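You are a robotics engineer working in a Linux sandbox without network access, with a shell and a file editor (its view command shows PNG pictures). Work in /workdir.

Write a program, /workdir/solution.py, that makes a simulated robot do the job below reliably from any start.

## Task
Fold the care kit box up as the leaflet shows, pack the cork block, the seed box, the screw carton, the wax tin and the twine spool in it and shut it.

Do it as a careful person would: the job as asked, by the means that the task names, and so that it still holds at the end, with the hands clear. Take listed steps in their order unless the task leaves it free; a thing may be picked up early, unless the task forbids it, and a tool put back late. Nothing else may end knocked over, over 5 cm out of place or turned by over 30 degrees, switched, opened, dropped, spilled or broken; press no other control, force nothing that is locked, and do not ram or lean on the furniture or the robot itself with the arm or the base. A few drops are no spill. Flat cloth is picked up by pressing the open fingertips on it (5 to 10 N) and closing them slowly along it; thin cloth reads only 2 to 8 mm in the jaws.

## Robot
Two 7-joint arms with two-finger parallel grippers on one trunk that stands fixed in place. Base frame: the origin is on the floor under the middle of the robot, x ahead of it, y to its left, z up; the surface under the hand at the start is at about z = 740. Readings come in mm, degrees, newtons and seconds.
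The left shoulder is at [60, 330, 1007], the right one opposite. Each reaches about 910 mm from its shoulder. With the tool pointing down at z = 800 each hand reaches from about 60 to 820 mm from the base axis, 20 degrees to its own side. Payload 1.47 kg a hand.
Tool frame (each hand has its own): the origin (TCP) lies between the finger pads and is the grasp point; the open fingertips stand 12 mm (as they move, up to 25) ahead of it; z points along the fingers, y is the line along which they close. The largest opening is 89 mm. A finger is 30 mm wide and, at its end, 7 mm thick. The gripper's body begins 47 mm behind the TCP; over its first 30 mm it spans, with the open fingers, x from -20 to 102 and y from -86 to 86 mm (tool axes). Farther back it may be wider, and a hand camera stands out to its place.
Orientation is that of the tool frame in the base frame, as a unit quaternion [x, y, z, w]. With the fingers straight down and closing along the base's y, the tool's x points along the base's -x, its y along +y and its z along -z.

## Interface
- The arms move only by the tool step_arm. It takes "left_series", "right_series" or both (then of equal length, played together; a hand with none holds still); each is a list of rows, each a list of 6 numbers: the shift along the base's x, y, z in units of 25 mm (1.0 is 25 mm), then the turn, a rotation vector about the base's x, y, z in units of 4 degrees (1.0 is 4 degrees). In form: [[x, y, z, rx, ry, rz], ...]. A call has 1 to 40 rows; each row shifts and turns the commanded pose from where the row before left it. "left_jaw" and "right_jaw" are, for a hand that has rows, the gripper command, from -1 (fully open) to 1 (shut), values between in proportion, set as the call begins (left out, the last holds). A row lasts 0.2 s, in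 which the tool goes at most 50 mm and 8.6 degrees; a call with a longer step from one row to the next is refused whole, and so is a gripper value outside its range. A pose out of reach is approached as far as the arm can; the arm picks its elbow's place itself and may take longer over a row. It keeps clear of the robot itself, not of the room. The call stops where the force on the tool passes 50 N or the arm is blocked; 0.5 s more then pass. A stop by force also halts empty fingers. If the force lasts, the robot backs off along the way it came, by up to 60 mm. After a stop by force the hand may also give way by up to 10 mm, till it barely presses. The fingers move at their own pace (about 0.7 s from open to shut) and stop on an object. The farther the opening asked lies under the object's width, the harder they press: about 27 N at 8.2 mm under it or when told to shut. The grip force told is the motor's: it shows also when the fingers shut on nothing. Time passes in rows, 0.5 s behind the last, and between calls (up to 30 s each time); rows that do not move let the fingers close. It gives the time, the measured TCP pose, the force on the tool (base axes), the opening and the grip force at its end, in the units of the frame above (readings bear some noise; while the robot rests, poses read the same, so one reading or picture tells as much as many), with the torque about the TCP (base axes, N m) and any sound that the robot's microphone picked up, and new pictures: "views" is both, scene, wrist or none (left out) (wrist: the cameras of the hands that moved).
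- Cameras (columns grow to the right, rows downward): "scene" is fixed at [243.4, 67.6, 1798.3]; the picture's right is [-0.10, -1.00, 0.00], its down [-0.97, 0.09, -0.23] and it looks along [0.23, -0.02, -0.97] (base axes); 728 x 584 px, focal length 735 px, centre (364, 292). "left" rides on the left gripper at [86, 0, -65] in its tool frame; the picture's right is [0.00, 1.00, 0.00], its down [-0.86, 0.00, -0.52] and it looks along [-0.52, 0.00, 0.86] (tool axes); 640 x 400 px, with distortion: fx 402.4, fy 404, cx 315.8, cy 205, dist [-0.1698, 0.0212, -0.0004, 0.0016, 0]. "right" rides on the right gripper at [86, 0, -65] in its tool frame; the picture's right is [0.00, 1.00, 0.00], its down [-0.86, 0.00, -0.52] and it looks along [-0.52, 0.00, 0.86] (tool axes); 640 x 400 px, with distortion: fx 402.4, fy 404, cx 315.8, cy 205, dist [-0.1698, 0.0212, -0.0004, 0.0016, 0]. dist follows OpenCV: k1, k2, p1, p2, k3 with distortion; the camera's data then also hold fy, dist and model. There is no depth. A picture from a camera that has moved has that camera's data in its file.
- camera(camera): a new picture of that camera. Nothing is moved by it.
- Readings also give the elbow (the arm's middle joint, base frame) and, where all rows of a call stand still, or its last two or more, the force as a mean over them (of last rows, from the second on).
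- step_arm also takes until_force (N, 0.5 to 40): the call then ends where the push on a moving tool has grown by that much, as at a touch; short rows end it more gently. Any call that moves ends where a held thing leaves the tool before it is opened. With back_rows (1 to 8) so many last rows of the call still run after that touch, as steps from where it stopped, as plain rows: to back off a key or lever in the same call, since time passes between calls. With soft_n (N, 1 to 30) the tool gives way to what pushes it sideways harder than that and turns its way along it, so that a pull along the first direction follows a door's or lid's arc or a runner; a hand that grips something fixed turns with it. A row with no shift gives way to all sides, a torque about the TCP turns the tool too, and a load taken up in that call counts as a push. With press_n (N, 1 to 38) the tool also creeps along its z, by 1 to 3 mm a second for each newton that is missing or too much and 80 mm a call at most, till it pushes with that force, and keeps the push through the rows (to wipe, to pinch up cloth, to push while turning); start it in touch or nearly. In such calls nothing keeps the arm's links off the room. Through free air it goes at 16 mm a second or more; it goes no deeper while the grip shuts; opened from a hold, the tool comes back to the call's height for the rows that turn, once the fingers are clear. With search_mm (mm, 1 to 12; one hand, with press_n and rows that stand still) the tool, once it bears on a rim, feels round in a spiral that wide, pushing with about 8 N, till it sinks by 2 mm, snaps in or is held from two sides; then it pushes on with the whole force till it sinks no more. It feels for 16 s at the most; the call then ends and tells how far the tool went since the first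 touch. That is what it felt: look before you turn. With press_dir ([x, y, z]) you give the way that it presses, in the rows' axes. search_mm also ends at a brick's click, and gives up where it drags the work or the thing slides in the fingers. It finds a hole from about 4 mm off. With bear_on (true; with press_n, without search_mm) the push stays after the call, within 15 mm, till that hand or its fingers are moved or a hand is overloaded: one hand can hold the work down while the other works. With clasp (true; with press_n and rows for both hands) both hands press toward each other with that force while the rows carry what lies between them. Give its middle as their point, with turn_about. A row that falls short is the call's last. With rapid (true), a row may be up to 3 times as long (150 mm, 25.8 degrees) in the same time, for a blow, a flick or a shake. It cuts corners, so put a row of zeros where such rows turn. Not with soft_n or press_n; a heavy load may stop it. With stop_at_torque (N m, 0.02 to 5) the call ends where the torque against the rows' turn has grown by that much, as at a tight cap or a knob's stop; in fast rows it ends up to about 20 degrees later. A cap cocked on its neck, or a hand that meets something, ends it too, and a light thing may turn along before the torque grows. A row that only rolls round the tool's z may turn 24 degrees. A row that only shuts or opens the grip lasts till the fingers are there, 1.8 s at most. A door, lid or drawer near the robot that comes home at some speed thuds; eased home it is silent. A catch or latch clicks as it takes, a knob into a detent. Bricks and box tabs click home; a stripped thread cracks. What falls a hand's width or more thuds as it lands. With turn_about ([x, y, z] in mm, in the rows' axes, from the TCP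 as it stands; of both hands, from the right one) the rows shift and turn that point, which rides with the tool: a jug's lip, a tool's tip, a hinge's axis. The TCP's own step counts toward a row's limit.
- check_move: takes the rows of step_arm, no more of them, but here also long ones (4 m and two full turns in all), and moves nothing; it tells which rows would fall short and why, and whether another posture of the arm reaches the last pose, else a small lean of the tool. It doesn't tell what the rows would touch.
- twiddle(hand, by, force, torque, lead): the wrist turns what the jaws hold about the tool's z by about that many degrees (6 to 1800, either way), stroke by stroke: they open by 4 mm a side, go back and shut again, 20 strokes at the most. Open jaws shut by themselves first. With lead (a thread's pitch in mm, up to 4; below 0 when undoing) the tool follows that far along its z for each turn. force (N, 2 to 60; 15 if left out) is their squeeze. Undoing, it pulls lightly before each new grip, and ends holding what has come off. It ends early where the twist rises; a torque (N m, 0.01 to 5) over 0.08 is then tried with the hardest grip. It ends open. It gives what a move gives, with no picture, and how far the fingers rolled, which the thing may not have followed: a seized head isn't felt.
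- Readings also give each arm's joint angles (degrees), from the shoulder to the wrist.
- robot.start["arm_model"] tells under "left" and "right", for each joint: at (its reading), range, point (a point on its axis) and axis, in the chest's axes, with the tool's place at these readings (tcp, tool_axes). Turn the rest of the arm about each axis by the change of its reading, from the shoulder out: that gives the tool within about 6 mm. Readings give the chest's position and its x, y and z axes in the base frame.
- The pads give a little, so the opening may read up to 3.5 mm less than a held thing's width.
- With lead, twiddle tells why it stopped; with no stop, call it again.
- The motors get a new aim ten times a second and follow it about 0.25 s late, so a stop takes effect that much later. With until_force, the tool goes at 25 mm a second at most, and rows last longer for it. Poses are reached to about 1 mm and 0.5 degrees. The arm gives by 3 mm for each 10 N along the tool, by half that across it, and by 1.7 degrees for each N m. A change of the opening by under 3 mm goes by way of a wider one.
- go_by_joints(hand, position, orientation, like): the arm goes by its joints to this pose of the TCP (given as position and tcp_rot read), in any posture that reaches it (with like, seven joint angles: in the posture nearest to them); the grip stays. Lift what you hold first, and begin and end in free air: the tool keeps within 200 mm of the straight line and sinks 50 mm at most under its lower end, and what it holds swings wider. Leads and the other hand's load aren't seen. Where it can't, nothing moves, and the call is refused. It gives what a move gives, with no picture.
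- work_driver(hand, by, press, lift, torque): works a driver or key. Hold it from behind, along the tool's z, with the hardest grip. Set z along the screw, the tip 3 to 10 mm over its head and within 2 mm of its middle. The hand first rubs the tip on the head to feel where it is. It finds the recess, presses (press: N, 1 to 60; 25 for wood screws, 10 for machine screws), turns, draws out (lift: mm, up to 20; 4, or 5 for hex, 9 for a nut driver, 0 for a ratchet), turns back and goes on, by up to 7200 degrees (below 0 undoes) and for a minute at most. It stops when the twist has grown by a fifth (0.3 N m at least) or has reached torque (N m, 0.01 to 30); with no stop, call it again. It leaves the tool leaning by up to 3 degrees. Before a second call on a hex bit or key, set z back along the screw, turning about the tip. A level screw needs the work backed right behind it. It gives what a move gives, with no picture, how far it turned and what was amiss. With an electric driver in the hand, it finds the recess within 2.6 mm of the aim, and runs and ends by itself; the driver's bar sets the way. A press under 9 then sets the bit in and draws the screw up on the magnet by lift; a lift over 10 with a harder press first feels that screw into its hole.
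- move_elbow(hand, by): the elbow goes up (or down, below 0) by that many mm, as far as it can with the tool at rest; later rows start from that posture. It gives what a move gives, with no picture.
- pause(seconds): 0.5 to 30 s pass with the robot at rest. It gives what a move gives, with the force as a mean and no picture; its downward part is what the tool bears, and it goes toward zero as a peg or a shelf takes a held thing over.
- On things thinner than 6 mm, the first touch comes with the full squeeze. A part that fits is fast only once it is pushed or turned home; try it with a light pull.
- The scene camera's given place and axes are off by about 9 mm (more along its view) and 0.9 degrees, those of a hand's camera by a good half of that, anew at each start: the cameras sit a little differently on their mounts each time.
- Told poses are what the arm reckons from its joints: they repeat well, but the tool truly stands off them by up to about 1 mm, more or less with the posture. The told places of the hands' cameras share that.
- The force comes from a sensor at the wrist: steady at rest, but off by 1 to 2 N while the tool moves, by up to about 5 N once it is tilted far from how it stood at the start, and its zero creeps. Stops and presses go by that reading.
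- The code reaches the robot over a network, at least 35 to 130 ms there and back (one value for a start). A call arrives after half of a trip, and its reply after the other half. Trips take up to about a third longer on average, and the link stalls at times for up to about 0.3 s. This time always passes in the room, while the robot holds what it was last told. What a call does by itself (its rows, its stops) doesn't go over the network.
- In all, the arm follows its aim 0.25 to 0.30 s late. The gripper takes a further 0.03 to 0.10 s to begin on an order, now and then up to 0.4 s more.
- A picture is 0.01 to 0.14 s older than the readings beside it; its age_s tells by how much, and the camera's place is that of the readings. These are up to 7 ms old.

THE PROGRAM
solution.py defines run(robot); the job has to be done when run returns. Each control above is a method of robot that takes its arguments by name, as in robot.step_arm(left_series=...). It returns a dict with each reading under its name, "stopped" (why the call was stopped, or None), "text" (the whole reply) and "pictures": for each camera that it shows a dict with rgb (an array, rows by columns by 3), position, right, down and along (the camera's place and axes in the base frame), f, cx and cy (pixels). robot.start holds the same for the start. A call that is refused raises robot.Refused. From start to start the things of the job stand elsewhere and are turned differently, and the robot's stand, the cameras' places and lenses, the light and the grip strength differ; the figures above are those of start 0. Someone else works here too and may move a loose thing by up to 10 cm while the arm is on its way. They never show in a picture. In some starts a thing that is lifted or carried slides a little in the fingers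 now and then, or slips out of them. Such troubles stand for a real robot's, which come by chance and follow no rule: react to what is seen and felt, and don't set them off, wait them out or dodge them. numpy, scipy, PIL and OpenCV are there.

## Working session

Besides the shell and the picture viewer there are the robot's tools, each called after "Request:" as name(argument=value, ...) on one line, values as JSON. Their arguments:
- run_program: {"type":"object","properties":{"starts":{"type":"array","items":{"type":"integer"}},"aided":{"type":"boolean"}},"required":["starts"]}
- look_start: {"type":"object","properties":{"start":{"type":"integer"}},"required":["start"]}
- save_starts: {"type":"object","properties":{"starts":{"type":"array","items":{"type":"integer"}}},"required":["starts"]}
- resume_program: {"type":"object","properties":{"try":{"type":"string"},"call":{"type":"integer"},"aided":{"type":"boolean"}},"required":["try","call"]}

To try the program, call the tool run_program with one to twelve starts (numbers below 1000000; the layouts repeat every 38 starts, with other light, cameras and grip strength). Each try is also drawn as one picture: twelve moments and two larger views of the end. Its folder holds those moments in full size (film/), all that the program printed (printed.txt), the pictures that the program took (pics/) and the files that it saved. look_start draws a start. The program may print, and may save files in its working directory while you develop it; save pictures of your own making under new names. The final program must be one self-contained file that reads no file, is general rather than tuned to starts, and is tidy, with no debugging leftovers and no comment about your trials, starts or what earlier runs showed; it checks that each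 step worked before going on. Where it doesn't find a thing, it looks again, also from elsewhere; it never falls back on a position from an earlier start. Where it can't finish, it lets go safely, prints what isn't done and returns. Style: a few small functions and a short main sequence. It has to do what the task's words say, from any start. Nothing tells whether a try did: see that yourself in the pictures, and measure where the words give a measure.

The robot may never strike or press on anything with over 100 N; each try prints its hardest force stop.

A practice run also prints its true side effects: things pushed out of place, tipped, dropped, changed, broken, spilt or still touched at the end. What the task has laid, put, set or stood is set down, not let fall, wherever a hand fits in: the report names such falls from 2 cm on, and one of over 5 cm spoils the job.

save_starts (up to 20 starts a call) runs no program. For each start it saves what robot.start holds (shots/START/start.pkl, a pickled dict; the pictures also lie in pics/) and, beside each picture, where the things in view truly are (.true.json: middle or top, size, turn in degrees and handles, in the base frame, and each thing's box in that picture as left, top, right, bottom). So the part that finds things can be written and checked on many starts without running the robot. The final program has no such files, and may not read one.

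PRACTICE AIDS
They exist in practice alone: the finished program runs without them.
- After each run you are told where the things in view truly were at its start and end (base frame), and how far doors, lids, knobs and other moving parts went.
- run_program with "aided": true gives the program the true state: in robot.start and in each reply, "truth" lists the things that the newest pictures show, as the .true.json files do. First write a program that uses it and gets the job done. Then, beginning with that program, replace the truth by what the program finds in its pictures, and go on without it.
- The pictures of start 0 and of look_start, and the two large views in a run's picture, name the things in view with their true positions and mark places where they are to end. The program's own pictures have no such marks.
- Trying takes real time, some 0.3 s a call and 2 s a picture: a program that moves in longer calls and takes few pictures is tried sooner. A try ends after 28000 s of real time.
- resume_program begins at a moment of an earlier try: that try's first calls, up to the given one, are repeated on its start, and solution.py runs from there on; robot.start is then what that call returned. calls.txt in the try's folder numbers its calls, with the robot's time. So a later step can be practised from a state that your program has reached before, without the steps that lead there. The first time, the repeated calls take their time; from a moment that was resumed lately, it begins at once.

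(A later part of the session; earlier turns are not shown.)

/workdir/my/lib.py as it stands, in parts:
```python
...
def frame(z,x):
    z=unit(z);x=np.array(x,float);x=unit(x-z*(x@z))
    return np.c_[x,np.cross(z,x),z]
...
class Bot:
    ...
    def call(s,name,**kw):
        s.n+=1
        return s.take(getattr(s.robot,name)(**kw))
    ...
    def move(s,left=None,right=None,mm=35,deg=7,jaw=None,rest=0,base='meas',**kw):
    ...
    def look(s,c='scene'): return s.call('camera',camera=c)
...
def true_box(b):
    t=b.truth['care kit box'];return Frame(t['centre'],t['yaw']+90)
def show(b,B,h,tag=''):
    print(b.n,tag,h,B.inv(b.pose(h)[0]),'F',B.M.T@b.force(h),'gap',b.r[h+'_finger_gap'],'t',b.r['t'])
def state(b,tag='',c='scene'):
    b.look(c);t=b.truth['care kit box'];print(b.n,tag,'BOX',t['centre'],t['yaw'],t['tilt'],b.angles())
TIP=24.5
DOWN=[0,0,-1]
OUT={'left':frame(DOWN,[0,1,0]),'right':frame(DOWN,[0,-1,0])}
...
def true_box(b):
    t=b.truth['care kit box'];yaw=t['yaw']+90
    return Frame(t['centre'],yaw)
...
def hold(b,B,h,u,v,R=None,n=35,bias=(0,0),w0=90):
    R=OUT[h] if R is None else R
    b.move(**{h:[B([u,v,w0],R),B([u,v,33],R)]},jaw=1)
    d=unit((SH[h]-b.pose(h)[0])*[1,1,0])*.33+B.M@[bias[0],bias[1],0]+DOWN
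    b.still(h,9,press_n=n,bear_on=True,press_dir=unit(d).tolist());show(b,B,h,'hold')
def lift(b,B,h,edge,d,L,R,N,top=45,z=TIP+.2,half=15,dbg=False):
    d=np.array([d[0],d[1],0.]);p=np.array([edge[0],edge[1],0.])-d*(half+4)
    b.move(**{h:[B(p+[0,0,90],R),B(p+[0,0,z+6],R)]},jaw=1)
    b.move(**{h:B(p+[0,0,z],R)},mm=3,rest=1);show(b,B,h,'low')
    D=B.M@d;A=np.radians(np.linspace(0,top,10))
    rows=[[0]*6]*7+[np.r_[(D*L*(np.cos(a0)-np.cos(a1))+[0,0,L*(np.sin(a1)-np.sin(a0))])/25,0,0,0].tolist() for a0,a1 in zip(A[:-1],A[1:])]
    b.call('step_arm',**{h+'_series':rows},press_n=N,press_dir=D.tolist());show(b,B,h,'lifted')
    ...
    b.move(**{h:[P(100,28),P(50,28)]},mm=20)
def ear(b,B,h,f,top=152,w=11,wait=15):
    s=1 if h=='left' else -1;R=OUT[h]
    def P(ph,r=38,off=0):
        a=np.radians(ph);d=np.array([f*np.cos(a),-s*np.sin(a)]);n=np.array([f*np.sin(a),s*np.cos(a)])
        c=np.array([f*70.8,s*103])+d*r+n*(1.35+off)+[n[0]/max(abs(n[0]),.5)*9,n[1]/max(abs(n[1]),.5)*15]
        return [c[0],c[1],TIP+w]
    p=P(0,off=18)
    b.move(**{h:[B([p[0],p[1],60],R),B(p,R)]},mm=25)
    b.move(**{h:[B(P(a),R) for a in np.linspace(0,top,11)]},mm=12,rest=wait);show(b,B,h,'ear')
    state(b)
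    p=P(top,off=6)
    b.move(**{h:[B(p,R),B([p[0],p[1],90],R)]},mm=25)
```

Request:
resume_program(try="runs/010_start4", call=8, aided=true)

```text
start 4: the program ran to its end; ended at 134 s after 55 calls; force stops 0; side effects: kit is still touched; picture: runs/014_start4/film.png
truly, at the start (base frame, mm): care kit box middle [501.0, -241.0, 741.0], turned -85.0 degrees; cork block middle [542.0, 221.0, 763.0], turned -90.0 degrees; care kit box inside top [503.0, -241.0, 743.0], turned -85.0 degrees; seed box middle [634.0, 265.0, 762.0], turned -89.0 degrees; screw carton middle [628.0, 170.0, 765.0], turned -98.0 degrees; wax tin middle [454.0, 273.0, 763.0], turned -93.0 degrees; twine spool middle [450.0, 178.0, 767.0], turned -93.0 degrees; goods board middle [540.0, 222.0, 746.0], turned -93.0 degrees; care kit box left front ear middle [392.0, -128.0, 741.0], turned to -0.0 degrees (shut 90.0, open 0.0); care kit box front wall middle [406.0, -250.0, 741.0], turned to -0.0 degrees (shut 90.0, open 0.0); care kit box left side middle [490.0, -118.0, 741.0], turned to 0.0 degrees (shut 90.0, open 0.0); care kit box wall top middle [381.0, -252.0, 741.0], turned to -0.0 degrees (shut 90.0, open 0.0); care kit box inner wall middle [357.0, -254.0, 741.0], turned to -0.0 degrees (shut 90.0, open 0.0); care kit box left back ear middle [584.0, -109.0, 741.0], turned to 0.0 degrees (shut 90.0, open 0.0); care kit box back wall middle [597.0, -232.0, 741.0], turned to -0.0 degrees (shut 90.0, open 0.0); care kit box right front ear middle [415.0, -372.0, 741.0], turned to -0.0 degrees (shut 90.0, open 0.0)
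truly, at the end (base frame, mm): care kit box middle [485.0, -192.0, 741.0], turned -85.0 degrees; cork block middle [542.0, 221.0, 763.0], turned -90.0 degrees; care kit box inside top [487.0, -192.0, 743.0], turned -85.0 degrees; seed box middle [634.0, 265.0, 762.0], turned -89.0 degrees; screw carton middle [628.0, 170.0, 765.0], turned -98.0 degrees; twine spool middle [450.0, 178.0, 767.0], turned -93.0 degrees; care kit box left side middle [473.0, -70.0, 746.0], turned to 11.9 degrees (shut 90.0, open 0.0); care kit box inner wall middle [342.0, -206.0, 749.0], turned to 9.7 degrees (shut 90.0, open 0.0); care kit box wall top middle [365.0, -204.0, 743.0], turned to 5.7 degrees (shut 90.0, open 0.0); care kit box left back ear middle [568.0, -61.0, 745.0], turned to -0.6 degrees (shut 90.0, open 0.0); care kit box back wall middle [580.0, -183.0, 741.0], turned to 0.2 degrees (shut 90.0, open 0.0); care kit box front wall middle [390.0, -201.0, 742.0], turned to 0.9 degrees (shut 90.0, open 0.0); care kit box left front ear middle [376.0, -79.0, 745.0], turned to -1.2 degrees (shut 90.0, open 0.0); care kit box right front ear middle [420.0, -283.0, 771.0], turned to 85.1 degrees (shut 90.0, open 0.0); care kit box right back ear middle [567.0, -272.0, 770.0], turned to 82.4 degrees (shut 90.0, open 0.0); care kit box right side middle [495.0, -301.0, 762.0], turned to 68.9 degrees (shut 90.0, open 0.0)
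truly, parts that move: care kit box left front ear turns from 90 (shut) to 0 (open) degrees: -0 at the start, -1.5 to -0 on the way, -1.2 at the end; care kit box front wall turns from 90 (shut) to 0 (open) degrees: -0 at the start, -0.1 to 1 on the way, 0.9 at the end; care kit box left side turns from 90 (shut) to 0 (open) degrees: 0 at the start, 0 to 43.1 on the way, 11.9 at the end; care kit box wall top turns from 90 (shut) to 0 (open) degrees: -0 at the start, -0 to 23 on the way, 5.7 at the end; care kit box inner wall turns from 90 (shut) to 0 (open) degrees: -0 at the start, -0 to 31.2 on the way, 9.7 at the end; care kit box left back ear turns from 90 (shut) to 0 (open) degrees: 0 at the start, -0.8 to 0.2 on the way, -0.6 at the end; care kit box back wall turns from 90 (shut) to 0 (open) degrees: -0 at the start, -0 to 0.2 on the way, 0.2 at the end; care kit box right front ear turns from 90 (shut) to 0 (open) degrees: -0 at the start, -0 to 148.7 on the way, 85.1 at the end
1  BOX [478.0, -195.0, 741.0] -86.0 0 {}
4 hold left [-1.  40.7 27.1] F [-3.9  6.7 25.2] gap 0.0 t 28.9
6 low right [  -0.3 -163.3   25.9] F [-0.  -0.1  0.2] gap 0.0 t 31.4
7 lifted right [   0.2 -144.6   57.7] F [-0.8 -8.8  3.5] gap 0.0 t 35.2
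9 over right [  0.3 -96.5  51.3] F [ 1.  -4.1  0.8] gap 0.0 t 44.0
13  BOX [476.0, -193.0, 741.0] -86.0 0 {'right side': 74.3}
15 hold right [ -2.  -48.6  26.5] F [-6.4 -3.2 29. ] gap 0.0 t 53.1
17 low left [ -0.7 164.1  24.7] F [-0.3 -0.4  1.6] gap 0.0 t 56.6
18 lifted left [  1.7 148.4  54.2] F [-2.  12.   4.9] gap 0.0 t 60.4
20 over left [-0.3 94.9 49.6] F [ 0.2 -0.1 -0. ] gap 0.0 t 69.2
22  BOX [477.0, -193.0, 741.0] -86.0 0 {'left side': 11.9, 'right side': 74.3}
24 ear left [-46.2  69.9  35.6] F [ 0.2 -0.2  0.1] gap 0.0 t 79.0
25  BOX [477.0, -193.0, 741.0] -86.0 0 {'left side': 11.8, 'right side': 74.3, 'left front ear': -1.5}
29 ear left [45.9 69.3 35.3] F [ 0.1 -0.   0.1] gap 0.0 t 90.9
30  BOX [477.0, -192.0, 741.0] -86.0 0 {'left side': 11.9, 'right side': 74.3, 'left front ear': -1.5, 'left back ear': -0.7}
34  BOX [477.0, -192.0, 741.0] -86.0 0 {'left side': 11.9, 'right side': 74.3, 'left front ear': -1.3, 'left back ear': -0.7}
36 hold left [18.8 67.1 27.1] F [-3.5  3.6 25.1] gap 0.0 t 100.6
38 ear right [-46.7 -69.1  34.8] F [0.1 0.4 0.2] gap 0.0 t 109.2
39  BOX [477.0, -193.0, 741.0] -86.0 0 {'left side': 11.9, 'right side': 69.3, 'left front ear': -1.3, 'left back ear': -0.6, 'right front ear': 148.7}
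43 ear right [ 46.4 -68.4  35.3] F [0.7 0.2 0.3] gap 0.0 t 120.4
44  BOX [478.0, -193.0, 741.0] -86.0 0 {'left side': 11.9, 'right side': 70.8, 'left front ear': -1.3, 'left back ear': -0.6, 'right front ear': 85.1, 'right back ear': 146.0}
47  BOX [478.0, -193.0, 741.0] -86.0 0 {'left side': 11.9, 'right side': 68.9, 'left front ear': -1.3, 'left back ear': -0.6, 'right front ear': 85.1, 'right back ear': 82.4}
49 low right [-183.   -24.9   25.2] F [ 0.2 -0.1  0. ] gap 0.0 t 128.1
50 lifted right [-153.8  -27.2   62. ] F [-9.7 -4.7  6.2] gap 0.0 t 131.9
51  BOX [485.0, -192.0, 741.0] -85.0 0 {'left side': 11.9, 'wall top': 23.0, 'right side': 68.9, 'left front ear': -1.2, 'inner wall': 31.0, 'left back ear': -0.6, 'right front ear': 85.1, 'right back ear': 82.4}
54  BOX [485.0, -192.0, 741.0] -85.0 0 {'front wall': 0.9, 'left side': 11.9, 'wall top': 5.7, 'right side': 68.9, 'left front ear': -1.2, 'inner wall': 9.7, 'left back ear': -0.6, 'right front ear': 85.1, 'right back ear': 82.4}
```

```bash
cd /workdir; python3 - <<'E'
s=open('my/lib.py').read()
a=s.index('def lift(');b=s.index('def ear(')
s=s[:a]+'''def arc_rows(D,L,a0,a1,n):
    A=np.radians(np.linspace(a0,a1,n+1))
    return [np.r_[(D*L*(np.cos(a0)-np.cos(a1))+[0,0,L*(np.sin(a1)-np.sin(a0))])/25,0,0,0].tolist() for a0,a1 in zip(A[:-1],A[1:])]
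def lift(b,B,h,edge,d,L,R,N,top=45,end=75,z=TIP-1,half=15,n=9):
    d=np.array([d[0],d[1],0.]);p=np.array([edge[0],edge[1],0.])-d*(half+4)
    b.move(**{h:[B(p+[0,0,90],R),B(p+[0,0,z+6],R)]},jaw=1)
    b.move(**{h:B(p+[0,0,z],R)},mm=3,rest=1);show(b,B,h,'low')
    D=B.M@d
    b.call('step_arm',**{h+'_series':[[0]*6]*7+arc_rows(D,L,0,top,n)},press_n=N,press_dir=D.tolist());show(b,B,h,'lifted')
    if end>top:
        b.call('step_arm',**{h+'_series':arc_rows(D,L,top+3,end,5)});show(b,B,h,'lifted2')
def side(b,B,h):
    s=1 if h=='left' else -1;R=OUT[h]
    lift(b,B,h,(0,s*145),(0,-s),43.5,R,15)
    def P(th,w):
        a=np.radians(th)
        r=43.5 if th<=90 else (w-1.35)/np.sin(a)
        return B([0,s*(101.5+r*np.cos(a)+1.35*np.sin(a)+15),TIP+w],R)
    b.move(**{h:[B([0,s*150,72],R),B([0,s*164,60],R),B([0,s*164,TIP+4],R)]},mm=20);state(b)
    b.move(**{h:[P(25,4),P(40,13),P(60,24),P(90,29),P(112,28),P(135,25.5)]},mm=8,rest=25);show(b,B,h,'over')
    b.move(**{h:[P(100,28),P(50,28)]},mm=20)
'''+s[b:].replace("    state(b)\n","")
open('my/lib.py','w').write(s)
E
cat > my/e1.py <<'E'
def run(robot):
    b=Bot(robot);state(b);B=true_box(b);R=OUT['right'];L=OUT['left']
    b.move(right=B([0,-175,90],R),jaw=1)
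    hold(b,B,'left',0,40,bias=(0,-.15))
    side(b,B,'right')
    b.move(right=B([0,-150,90],R),left=B([0,40,90],L))
    b.move(right=B([0,-50,90],R),left=B([0,165,90],L));state(b);B=true_box(b)
    hold(b,B,'right',0,-50,bias=(0,.15))
    side(b,B,'left');state(b);B=true_box(b)
    ear(b,B,'left',-1)
    b.move(left=B([100,140,90],L))
    ear(b,B,'left',1)
    b.move(right=B([0,-50,90],R));b.move(right=B([-100,-140,90],R),left=B([0,65,90],L));state(b);B=true_box(b)
    hold(b,B,'left',0,60,bias=(-.15,0))
    ear(b,B,'right',-1)
    b.move(right=B([100,-140,90],R))
    ear(b,B,'right',1)
    F=frame(DOWN,[1,0,0])
    b.move(right=[B([0,-100,100],R),B([-183,-40,90],F)]);state(b);B=true_box(b)
    lift(b,B,'right',(-164,-25),(1,0),90,F,10,top=40,end=0,n=14);state(b);b.look('right')
    b.move(right=B([-185,-25,90],F),mm=14,rest=1);state(b);b.look('right')
E
cat my/lib.py my/e1.py > solution.py
```

```text
(no output)
```

Request:
resume_program(try="runs/010_start4", call=8, aided=true)

```text
start 4: the program ran to its end; ended at 140 s after 55 calls; force stops 0; side effects: kit is still touched; picture: runs/015_start4/film.png
truly, at the start (base frame, mm): care kit box middle [501.0, -241.0, 741.0], turned -85.0 degrees; cork block middle [542.0, 221.0, 763.0], turned -90.0 degrees; care kit box inside top [503.0, -241.0, 743.0], turned -85.0 degrees; seed box middle [634.0, 265.0, 762.0], turned -89.0 degrees; screw carton middle [628.0, 170.0, 765.0], turned -98.0 degrees; wax tin middle [454.0, 273.0, 763.0], turned -93.0 degrees; twine spool middle [450.0, 178.0, 767.0], turned -93.0 degrees; goods board middle [540.0, 222.0, 746.0], turned -93.0 degrees; care kit box left front ear middle [392.0, -128.0, 741.0], turned to -0.0 degrees (shut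 90.0, open 0.0); care kit box front wall middle [406.0, -250.0, 741.0], turned to -0.0 degrees (shut 90.0, open 0.0); care kit box left side middle [490.0, -118.0, 741.0], turned to 0.0 degrees (shut 90.0, open 0.0); care kit box wall top middle [381.0, -252.0, 741.0], turned to -0.0 degrees (shut 90.0, open 0.0); care kit box inner wall middle [357.0, -254.0, 741.0], turned to -0.0 degrees (shut 90.0, open 0.0); care kit box left back ear middle [584.0, -109.0, 741.0], turned to 0.0 degrees (shut 90.0, open 0.0); care kit box back wall middle [597.0, -232.0, 741.0], turned to -0.0 degrees (shut 90.0, open 0.0); care kit box right front ear middle [415.0, -372.0, 741.0], turned to -0.0 degrees (shut 90.0, open 0.0)
truly, at the end (base frame, mm): care kit box middle [479.0, -195.0, 741.0], turned -86.0 degrees; cork block middle [542.0, 221.0, 763.0], turned -90.0 degrees; care kit box inside top [481.0, -194.0, 743.0], turned -86.0 degrees; seed box middle [634.0, 265.0, 762.0], turned -89.0 degrees; screw carton middle [628.0, 170.0, 765.0], turned -98.0 degrees; twine spool middle [450.0, 178.0, 767.0], turned -93.0 degrees; care kit box left side middle [471.0, -87.0, 762.0], turned to 71.6 degrees (shut 90.0, open 0.0); care kit box left front ear middle [399.0, -117.0, 770.0], turned to 82.2 degrees (shut 90.0, open 0.0); care kit box left back ear middle [546.0, -104.0, 769.0], turned to 84.3 degrees (shut 90.0, open 0.0); care kit box inner wall middle [335.0, -205.0, 751.0], turned to -0.1 degrees (shut 90.0, open 0.0); care kit box wall top middle [359.0, -203.0, 748.0], turned to -0.4 degrees (shut 90.0, open 0.0); care kit box front wall middle [384.0, -202.0, 744.0], turned to 7.7 degrees (shut 90.0, open 0.0); care kit box back wall middle [575.0, -188.0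, 741.0], turned to 0.2 degrees (shut 90.0, open 0.0); care kit box right front ear middle [411.0, -283.0, 771.0], turned to 83.1 degrees (shut 90.0, open 0.0); care kit box right back ear middle [558.0, -274.0, 770.0], turned to 83.7 degrees (shut 90.0, open 0.0); care kit box right side middle [487.0, -303.0, 762.0], turned to 71.2 degrees (shut 90.0, open 0.0)
truly, parts that move: care kit box left front ear turns from 90 (shut) to 0 (open) degrees: -0 at the start, -0.3 to 146.2 on the way, 82.2 at the end; care kit box front wall turns from 90 (shut) to 0 (open) degrees: -0 at the start, -0 to 29.2 on the way, 7.7 at the end; care kit box left side turns from 90 (shut) to 0 (open) degrees: 0 at the start, 0 to 134.3 on the way, 71.6 at the end; care kit box wall top turns from 90 (shut) to 0 (open) degrees: -0 at the start, -0.4 to 11.5 on the way, -0.4 at the end; care kit box inner wall turns from 90 (shut) to 0 (open) degrees: -0 at the start, -0.1 to 10.1 on the way, -0.1 at the end; care kit box left back ear turns from 90 (shut) to 0 (open) degrees: 0 at the start, -0.3 to 149.6 on the way, 84.3 at the end; care kit box back wall turns from 90 (shut) to 0 (open) degrees: -0 at the start, -0 to 0.2 on the way, 0.2 at the end; care kit box right front ear turns from 90 (shut) to 0 (open) degrees: -0 at the start, -0.2 to 147.3 on the way, 83.1 at the end
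1  BOX [478.0, -195.0, 741.0] -86.0 0 {}
4 hold left [-0.6 39.9 27. ] F [-4.5  8.1 25.5] gap 0.0 t 28.9
6 low right [   0.6 -164.2   24.1] F [-0.3 -0.2  2.6] gap 0.0 t 32.3
7 lifted right [   0.6 -147.6   55.3] F [-0.5 -9.9  3.5] gap 0.0 t 36.1
8 lifted2 right [   1.1 -125.4   65.4] F [ 0.2 -4.4  2.9] gap 0.0 t 37.8
10  BOX [479.0, -196.0, 741.0] -86.0 0 {'right side': 38.4}
11 over right [  0.2 -94.6  51.3] F [ 0.2 -3.9  0.9] gap 0.0 t 47.5
15  BOX [477.0, -195.0, 741.0] -86.0 0 {'right side': 77.1}
17 hold right [ -2.2 -48.   26.5] F [-6.1 -4.2 28.2] gap 0.0 t 57.2
19 low left [ -0.2 163.4  24.5] F [-0.6 -1.3  2.5] gap 0.0 t 60.0
20 lifted left [  1.3 149.2  53.1] F [-2.8 14.7  6.4] gap 0.0 t 63.9
21 lifted2 left [  1.3 124.8  63.7] F [1.4 3.7 1.5] gap 0.0 t 65.5
23  BOX [478.0, -195.0, 741.0] -86.0 0 {'left side': 38.3, 'right side': 77.1}
24 over left [ 0.5 95.2 50.2] F [0.3 4.1 1.1] gap 0.0 t 75.2
26  BOX [478.0, -195.0, 741.0] -86.0 0 {'left side': 77.4, 'right side': 77.1}
28 ear left [-45.9  68.4  36.4] F [-0.4 -0.4  0. ] gap 0.0 t 85.9
32 ear left [46.7 69.4 35. ] F [ 0.2 -0.8  0.2] gap 0.0 t 97.0
36  BOX [478.0, -194.0, 741.0] -86.0 0 {'left side': 71.6, 'right side': 77.1, 'left front ear': 82.3, 'left back ear': 84.4}
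38 hold left [-3.4 62.1 27.1] F [ 0.5  2.4 23.7] gap 0.0 t 105.7
40 ear right [-47.3 -68.3  35.9] F [0.1 0.4 0.2] gap 0.0 t 113.5
44 ear right [ 45.8 -68.6  35.4] F [0.7 0.2 0.3] gap 0.0 t 125.2
47  BOX [478.0, -195.0, 741.0] -86.0 0 {'left side': 71.6, 'right side': 71.2, 'left front ear': 82.2, 'left back ear': 84.3, 'right front ear': 83.1, 'right back ear': 83.7}
49 low right [-183.3  -25.    23.7] F [0.4 0.1 0.1] gap 0.0 t 133.0
50 lifted right [-157.5  -25.9   80.2] F [-5.3 -3.   1.8] gap 0.0 t 137.8
51  BOX [479.0, -195.0, 741.0] -86.0 0 {'front wall': 29.2, 'left side': 71.6, 'wall top': 11.5, 'right side': 71.2, 'left front ear': 82.2, 'inner wall': 10.1, 'left back ear': 84.3, 'right front ear': 83.1, 'right back ear': 83.7}
54  BOX [479.0, -195.0, 741.0] -86.0 0 {'front wall': 7.7, 'left side': 71.6, 'right side': 71.2, 'left front ear': 82.2, 'left back ear': 84.3, 'right front ear': 83.1, 'right back ear': 83.7}
```

```bash
cd /workdir; ls; ls my runs; cat my/lib.py
```

```text
my
pics
runs
shots
solution.py
start0
my:
a.png
b.png
cam.py
e1.py
lib.py
maps.py
s1.png
s2.png
sheet.py

runs:
003_start1
004_start6
005_start5
006_start5
007_start5
008_start5
009_start6
010_start4
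011_start4
012_start4
013_start4
014_start4
015_start4
import numpy as np
from scipy.spatial.transform import Rotation as Rot
np.set_printoptions(precision=1,suppress=True,linewidth=200)
def unit(v):
    v=np.array(v,float);return v/np.linalg.norm(v)
def frame(z,x):
    z=unit(z);x=np.array(x,float);x=unit(x-z*(x@z))
    return np.c_[x,np.cross(z,x),z]
def rot(axis,deg): return Rot.from_rotvec(unit(axis)*np.radians(deg)).as_matrix()
def rotvec(M): return np.degrees(Rot.from_matrix(M).as_rotvec())
class Kin:
    def __init__(s,m,chest=(0,0,1007)):
        s.at=np.array(m['at']);s.rng=np.array(m['range']);s.pt=np.array(m['point'])+chest
        s.ax=np.array([unit(a) for a in m['axis']]);s.tcp=np.array(m['tcp'])+chest
        s.R=Rot.from_matrix(np.array(m['tool_axes']).T).as_matrix()
    def fk(s,q):
        Ms=Rot.from_rotvec(s.ax*np.radians(q-s.at)[:,None]).as_matrix()
        R=np.eye(3);t=np.zeros(3);P=np.zeros((7,3));A=np.zeros((7,3))
        for i in range(7):
            P[i]=R@s.pt[i]+t;A[i]=R@s.ax[i]
            t=t+R@(s.pt[i]-Ms[i]@s.pt[i]);R=R@Ms[i]
        return R@s.tcp+t,R@s.R,P,A
    def ik(s,p,R,q,it=60,margin=3,pull=0.1):
        q=np.array(q,float)
        for k in range(it):
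            p0,R0,P,A=s.fk(q)
            e=np.r_[p-p0,200*np.radians(rotvec(R@R0.T))]
            if np.linalg.norm(e)<.3 and k>3: break
            J=np.vstack([np.cross(A,p0-P).T,200*A.T])
            Ji=J.T@np.linalg.inv(J@J.T+100*np.eye(6))
            d=np.degrees(Ji@e)
            if k<it-10:
                n=np.zeros(7);n[2]=-q[2]*pull;d+=(np.eye(7)-Ji@J)@n
            d*=min(1,15/max(abs(d).max(),1e-9))
            q=np.clip(q+d,s.rng[:,0]+margin,s.rng[:,1]-margin)
        return q,np.linalg.norm(e)
    def solve(s,p,R):
        best=None
        for j7 in (0,-130,130):
            az=np.degrees(np.arctan2(p[1]-s.pt[0][1],p[0]-s.pt[0][0]))*s.ax[0][2]
            q,e=s.ik(p,R,[az,30,0,90,0,60,j7])
            if best is None or e<best[1]-.5: best=(q,e)
            if e<1: break
        return best
class Bot:
    def __init__(s,robot):
        s.robot=robot;s.r=robot.start;s.n=0
        s.cmd={h:s.pose(h) for h in ('left','right')}
        if 'arm_model' in robot.start: s.kin={h:Kin(robot.start['arm_model'][h]) for h in ('left','right')}
        s.truth={};s.take(s.r)
    def pose(s,h): return np.array(s.r[h+'_position']),Rot.from_quat(s.r[h+'_tcp_rot']).as_matrix()
    def force(s,h): return np.array(s.r.get(h+'_mean force',s.r[h+'_contact_force']))
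    def take(s,r):
        if 'left_position' in r: s.r=r
        t=r.get('truth')
        if t:
            for x in (t['things'] if isinstance(t,dict) else t): s.truth[x['name'].replace('care kit box ','')]=dict(x,t=r.get('t'))
        for l in r['text'].split('\n'):
            if any(w in l for w in ('reach','sound','short','click','thud','stopp','heard')): print('   !',l[:260])
        return r
    def call(s,name,**kw):
        s.n+=1
        return s.take(getattr(s.robot,name)(**kw))
    def joints(s,h,p,R,like=None):
        if like is None:
            like,e=s.kin[h].solve(np.array(p,float),R);print('like',like,e)
        s.call('go_by_joints',hand=h,position=[float(x) for x in p],orientation=Rot.from_matrix(R).as_quat().tolist(),like=[float(x) for x in like])
        s.cmd[h]=s.pose(h)
    def move(s,left=None,right=None,mm=35,deg=7,jaw=None,rest=0,base='meas',**kw):
        paths={h:([w] if isinstance(w,tuple) else w) for h,w in (('left',left),('right',right)) if w is not None}
        cur={h:(s.pose(h) if base=='meas' else s.cmd[h]) for h in paths};rows={h:[] for h in paths}
        for k in range(max(map(len,paths.values()))):
            d={}
            for h,w in paths.items():
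                p,R=w[min(k,len(w)-1)];p=np.array(p,float);d[h]=(p-cur[h][0],rotvec(R@cur[h][1].T));cur[h]=(p,R)
            n=max(1,int(np.ceil(max(max(np.linalg.norm(a)/mm,np.linalg.norm(b)/deg) for a,b in d.values()))))
            for h,(a,b) in d.items(): rows[h]+=[np.r_[a/25/n,b/4/n].tolist()]*n
        for h in rows: rows[h]+=[[0]*6]*rest
        N=len(next(iter(rows.values())))
        for i in range(0,N,40):
            a={h+'_series':rows[h][i:i+40] for h in rows}
            if jaw is not None and i==0:
                for h in rows:
                    j=jaw.get(h) if isinstance(jaw,dict) else jaw
                    if j is not None: a[h+'_jaw']=float(j)
            k2=dict(kw)
            if i+40<N: k2.pop('views',None)
            s.call('step_arm',**a,**k2)
            if s.r['stopped']: print('   stopped:',s.r['stopped']);break
        for h in rows: s.cmd[h]=s.pose(h) if s.r['stopped'] else cur[h]
        return s.r
    def still(s,h,n=2,jaw=None,**kw):
        if jaw is not None: kw[h+'_jaw']=float(jaw)
        return s.call('step_arm',**{h+'_series':[[0]*6]*n},**kw)
    def look(s,c='scene'): return s.call('camera',camera=c)
    def angles(s):
        return {k:v['now'] for k,v in s.truth.items() if 'now' in v and abs(v['now'])>.4}
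class Frame:
    def __init__(s,o,yaw): s.o=np.array([o[0],o[1],740.]);s.yaw=yaw;s.M=rot([0,0,1],yaw)
    def __call__(s,p,R): return (s.o+s.M@np.array(p,float),s.M@R)
    def inv(s,p): return s.M.T@(np.array(p)-s.o)
def true_box(b):
    t=b.truth['care kit box'];return Frame(t['centre'],t['yaw']+90)
def show(b,B,h,tag=''):
    print(b.n,tag,h,B.inv(b.pose(h)[0]),'F',B.M.T@b.force(h),'gap',b.r[h+'_finger_gap'],'t',b.r['t'])
def state(b,tag='',c='scene'):
    b.look(c);t=b.truth['care kit box'];print(b.n,tag,'BOX',t['centre'],t['yaw'],t['tilt'],b.angles())
TIP=24.5
DOWN=[0,0,-1]
OUT={'left':frame(DOWN,[0,1,0]),'right':frame(DOWN,[0,-1,0])}
def nudge(b,h,d,n=1,rest=2,**kw):
    d=np.array(d,float)
    return b.call('step_arm',**{h+'_series':[np.r_[d/25/n,0,0,0].tolist()]*n+[[0]*6]*rest},**kw)
def true_box(b):
    t=b.truth['care kit box'];yaw=t['yaw']+90
    return Frame(t['centre'],yaw)
SH={'left':np.array([60,330,0.]),'right':np.array([60,-330,0.])}
def hold(b,B,h,u,v,R=None,n=35,bias=(0,0),w0=90):
    R=OUT[h] if R is None else R
    b.move(**{h:[B([u,v,w0],R),B([u,v,33],R)]},jaw=1)
    d=unit((SH[h]-b.pose(h)[0])*[1,1,0])*.33+B.M@[bias[0],bias[1],0]+DOWN
    b.still(h,9,press_n=n,bear_on=True,press_dir=unit(d).tolist());show(b,B,h,'hold')
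def arc_rows(D,L,a0,a1,n):
    A=np.radians(np.linspace(a0,a1,n+1))
    return [np.r_[(D*L*(np.cos(a0)-np.cos(a1))+[0,0,L*(np.sin(a1)-np.sin(a0))])/25,0,0,0].tolist() for a0,a1 in zip(A[:-1],A[1:])]
def lift(b,B,h,edge,d,L,R,N,top=45,end=75,z=TIP-1,half=15,n=9):
    d=np.array([d[0],d[1],0.]);p=np.array([edge[0],edge[1],0.])-d*(half+4)
    b.move(**{h:[B(p+[0,0,90],R),B(p+[0,0,z+6],R)]},jaw=1)
    b.move(**{h:B(p+[0,0,z],R)},mm=3,rest=1);show(b,B,h,'low')
    D=B.M@d
    b.call('step_arm',**{h+'_series':[[0]*6]*7+arc_rows(D,L,0,top,n)},press_n=N,press_dir=D.tolist());show(b,B,h,'lifted')
    if end>top:
        b.call('step_arm',**{h+'_series':arc_rows(D,L,top+3,end,5)});show(b,B,h,'lifted2')
def side(b,B,h):
    s=1 if h=='left' else -1;R=OUT[h]
    lift(b,B,h,(0,s*145),(0,-s),43.5,R,15)
    def P(th,w):
        a=np.radians(th)
        r=43.5 if th<=90 else (w-1.35)/np.sin(a)
        return B([0,s*(101.5+r*np.cos(a)+1.35*np.sin(a)+15),TIP+w],R)
    b.move(**{h:[B([0,s*150,72],R),B([0,s*164,60],R),B([0,s*164,TIP+4],R)]},mm=20);state(b)
    b.move(**{h:[P(25,4),P(40,13),P(60,24),P(90,29),P(112,28),P(135,25.5)]},mm=8,rest=25);show(b,B,h,'over')
    b.move(**{h:[P(100,28),P(50,28)]},mm=20)
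def ear(b,B,h,f,top=152,w=11,wait=15):
    s=1 if h=='left' else -1;R=OUT[h]
    def P(ph,r=38,off=0):
        a=np.radians(ph);d=np.array([f*np.cos(a),-s*np.sin(a)]);n=np.array([f*np.sin(a),s*np.cos(a)])
        c=np.array([f*70.8,s*103])+d*r+n*(1.35+off)+[n[0]/max(abs(n[0]),.5)*9,n[1]/max(abs(n[1]),.5)*15]
        return [c[0],c[1],TIP+w]
    p=P(0,off=18)
    b.move(**{h:[B([p[0],p[1],60],R),B(p,R)]},mm=25)
    b.move(**{h:[B(P(a),R) for a in np.linspace(0,top,11)]},mm=12,rest=wait);show(b,B,h,'ear')
    p=P(top,off=6)
    b.move(**{h:[B(p,R),B([p[0],p[1],90],R)]},mm=25)
```

```bash
cd /workdir; cat my/e1.py; cat my/cam.py; cat my/sheet.py; cat runs/015_start4/printed.txt | tail -60; cat runs/015_start4/calls.txt | tail -70
```

```text
def run(robot):
    b=Bot(robot);state(b);B=true_box(b);R=OUT['right'];L=OUT['left']
    b.move(right=B([0,-175,90],R),jaw=1)
    hold(b,B,'left',0,40,bias=(0,-.15))
    side(b,B,'right')
    b.move(right=B([0,-150,90],R),left=B([0,40,90],L))
    b.move(right=B([0,-50,90],R),left=B([0,165,90],L));state(b);B=true_box(b)
    hold(b,B,'right',0,-50,bias=(0,.15))
    side(b,B,'left');state(b);B=true_box(b)
    ear(b,B,'left',-1)
    b.move(left=B([100,140,90],L))
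    ear(b,B,'left',1)
    b.move(right=B([0,-50,90],R));b.move(right=B([-100,-140,90],R),left=B([0,65,90],L));state(b);B=true_box(b)
    hold(b,B,'left',0,60,bias=(-.15,0))
    ear(b,B,'right',-1)
    b.move(right=B([100,-140,90],R))
    ear(b,B,'right',1)
    F=frame(DOWN,[1,0,0])
    b.move(right=[B([0,-100,100],R),B([-183,-40,90],F)]);state(b);B=true_box(b)
    lift(b,B,'right',(-164,-25),(1,0),90,F,10,top=40,end=0,n=14);state(b);b.look('right')
    b.move(right=B([-185,-25,90],F),mm=14,rest=1);state(b);b.look('right')
import json,cv2,numpy as np
def load(f):
    c=json.load(open(f[:-4]+'.json')); c={k:(np.array(v) if isinstance(v,list) else v) for k,v in c.items()}
    c['rgb']=cv2.imread(f)[:,:,::-1].copy(); return c
def project(c,P):
    d=np.asarray(P,float)-c['position']
    z=d@c['along'];x=d@c['right']/z;y=d@c['down']/z
    if 'dist' in c:
        k1,k2,p1,p2,k3=c['dist'];r=np.minimum(x*x+y*y,1.6);s=1+k1*r+k2*r*r+k3*r**3
        x,y=x*s+2*p1*x*y+p2*(r+2*x*x),y*s+p1*(r+2*y*y)+2*p2*x*y
    return np.stack([c['cx']+c['f']*x,c['cy']+c.get('fy',c['f'])*y],-1)
def ortho(c,o,yaw,xr,yr,z,s):
    a=np.radians(yaw);U=np.array([np.cos(a),np.sin(a),0]);V=np.array([-np.sin(a),np.cos(a),0])
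    u=np.arange(xr[1],xr[0],-1/s);v=np.arange(yr[1],yr[0],-1/s)
    P=np.array([o[0],o[1],z])+u[:,None,None]*U+v[None,:,None]*V
    q=project(c,P).astype(np.float32)
    return cv2.remap(c['rgb'],q[...,0],q[...,1],cv2.INTER_CUBIC)
def grid(im,xr,yr,s,step=10):
    im=im.copy();g=im.copy()
    for u in range(int(np.ceil(xr[0]/step))*step,int(xr[1]),step):
        y=int(round((xr[1]-u)*s));cv2.line(g,(0,y),(im.shape[1],y),(0,0,255) if u%50 else (255,0,0),1)
        if u%20==0: cv2.putText(im,str(u),(0,y+4),0,.4,(255,255,255),1);cv2.putText(g,str(u),(0,y+4),0,.4,(255,255,255),1)
    for v in range(int(np.ceil(yr[0]/step))*step,int(yr[1]),step):
        x=int(round((yr[1]-v)*s));cv2.line(g,(x,0),(x,im.shape[0]),(0,0,255) if v%50 else (255,0,0),1)
        if v%20==0: cv2.putText(im,str(v),(x-10,12),0,.4,(255,255,255),1);cv2.putText(g,str(v),(x-10,12),0,.4,(255,255,255),1)
    return cv2.addWeighted(im,.75,g,.25,0)
import sys,cv2,numpy as np
def sheet(files,out,cols=3,scale=1.0,labels=None):
    ims=[cv2.imread(f) if isinstance(f,str) else f for f in files]
    ims=[cv2.resize(i,None,fx=scale,fy=scale,interpolation=cv2.INTER_AREA if scale<1 else cv2.INTER_CUBIC) for i in ims]
    h=max(i.shape[0] for i in ims);w=max(i.shape[1] for i in ims)
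    rows=(len(ims)+cols-1)//cols
    S=np.zeros((rows*h,cols*w,3),np.uint8)
    for k,i in enumerate(ims):
        S[k//cols*h:k//cols*h+i.shape[0],k%cols*w:k%cols*w+i.shape[1]]=i
        l=labels[k] if labels else (files[k][-28:] if isinstance(files[k],str) else str(k))
        cv2.putText(S,l,(k%cols*w+4,k//cols*h+14),0,0.45,(0,255,255),1)
    cv2.imwrite(out,S)
if __name__=='__main__':
    sheet(sys.argv[4:],sys.argv[1],int(sys.argv[2]),float(sys.argv[3]))
1  BOX [478.0, -195.0, 741.0] -86.0 0 {}
4 hold left [-0.6 39.9 27. ] F [-4.5  8.1 25.5] gap 0.0 t 28.9
6 low right [   0.6 -164.2   24.1] F [-0.3 -0.2  2.6] gap 0.0 t 32.3
7 lifted right [   0.6 -147.6   55.3] F [-0.5 -9.9  3.5] gap 0.0 t 36.1
8 lifted2 right [   1.1 -125.4   65.4] F [ 0.2 -4.4  2.9] gap 0.0 t 37.8
10  BOX [479.0, -196.0, 741.0] -86.0 0 {'right side': 38.4}
11 over right [  0.2 -94.6  51.3] F [ 0.2 -3.9  0.9] gap 0.0 t 47.5
15  BOX [477.0, -195.0, 741.0] -86.0 0 {'right side': 77.1}
17 hold right [ -2.2 -48.   26.5] F [-6.1 -4.2 28.2] gap 0.0 t 57.2
19 low left [ -0.2 163.4  24.5] F [-0.6 -1.3  2.5] gap 0.0 t 60.0
20 lifted left [  1.3 149.2  53.1] F [-2.8 14.7  6.4] gap 0.0 t 63.9
21 lifted2 left [  1.3 124.8  63.7] F [1.4 3.7 1.5] gap 0.0 t 65.5
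23  BOX [478.0, -195.0, 741.0] -86.0 0 {'left side': 38.3, 'right side': 77.1}
24 over left [ 0.5 95.2 50.2] F [0.3 4.1 1.1] gap 0.0 t 75.2
26  BOX [478.0, -195.0, 741.0] -86.0 0 {'left side': 77.4, 'right side': 77.1}
28 ear left [-45.9  68.4  36.4] F [-0.4 -0.4  0. ] gap 0.0 t 85.9
32 ear left [46.7 69.4 35. ] F [ 0.2 -0.8  0.2] gap 0.0 t 97.0
36  BOX [478.0, -194.0, 741.0] -86.0 0 {'left side': 71.6, 'right side': 77.1, 'left front ear': 82.3, 'left back ear': 84.4}
38 hold left [-3.4 62.1 27.1] F [ 0.5  2.4 23.7] gap 0.0 t 105.7
40 ear right [-47.3 -68.3  35.9] F [0.1 0.4 0.2] gap 0.0 t 113.5
44 ear right [ 45.8 -68.6  35.4] F [0.7 0.2 0.3] gap 0.0 t 125.2
47  BOX [478.0, -195.0, 741.0] -86.0 0 {'left side': 71.6, 'right side': 71.2, 'left front ear': 82.2, 'left back ear': 84.3, 'right front ear': 83.1, 'right back ear': 83.7}
49 low right [-183.3  -25.    23.7] F [0.4 0.1 0.1] gap 0.0 t 133.0
50 lifted right [-157.5  -25.9   80.2] F [-5.3 -3.   1.8] gap 0.0 t 137.8
51  BOX [479.0, -195.0, 741.0] -86.0 0 {'front wall': 29.2, 'left side': 71.6, 'wall top': 11.5, 'right side': 71.2, 'left front ear': 82.2, 'inner wall': 10.1, 'left back ear': 84.3, 'right front ear': 83.1, 'right back ear': 83.7}
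54  BOX [479.0, -195.0, 741.0] -86.0 0 {'front wall': 7.7, 'left side': 71.6, 'right side': 71.2, 'left front ear': 82.2, 'left back ear': 84.3, 'right front ear': 83.1, 'right back ear': 83.7}
1 6.0 s go_by_joints
2 11.4 s go_by_joints
3 13.2 s step_arm
4 15.4 s step_arm
5 17.2 s step_arm
6 19.8 s step_arm
7 21.1 s step_arm
8 21.2 s camera
9 21.3 s camera
10 23.1 s step_arm
11 26.5 s step_arm
12 28.9 s step_arm
13 30.9 s step_arm
14 32.3 s step_arm
15 36.1 s step_arm
16 37.8 s step_arm
17 39.4 s step_arm
18 39.5 s camera
19 47.5 s step_arm
20 48.7 s step_arm
21 50.5 s step_arm
22 52.7 s step_arm
23 52.8 s camera
24 54.8 s step_arm
25 57.2 s step_arm
26 58.6 s step_arm
27 60.0 s step_arm
28 63.9 s step_arm
29 65.5 s step_arm
30 67.1 s step_arm
31 67.2 s camera
32 75.2 s step_arm
33 76.6 s step_arm
34 76.7 s camera
35 79.3 s step_arm
36 85.9 s step_arm
37 87.3 s step_arm
38 89.0 s step_arm
39 90.4 s step_arm
40 97.0 s step_arm
41 98.5 s step_arm
42 99.6 s step_arm
43 101.1 s step_arm
44 101.2 s camera
45 103.2 s step_arm
46 105.7 s step_arm
47 106.9 s step_arm
48 113.5 s step_arm
49 115.7 s step_arm
50 117.3 s step_arm
51 118.5 s step_arm
52 125.2 s step_arm
53 126.6 s step_arm
54 130.2 s step_arm
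55 130.3 s camera
56 131.6 s step_arm
57 133.0 s step_arm
58 137.8 s step_arm
59 137.9 s camera
60 138.0 s camera
61 139.4 s step_arm
62 139.5 s camera
63 139.6 s camera
```

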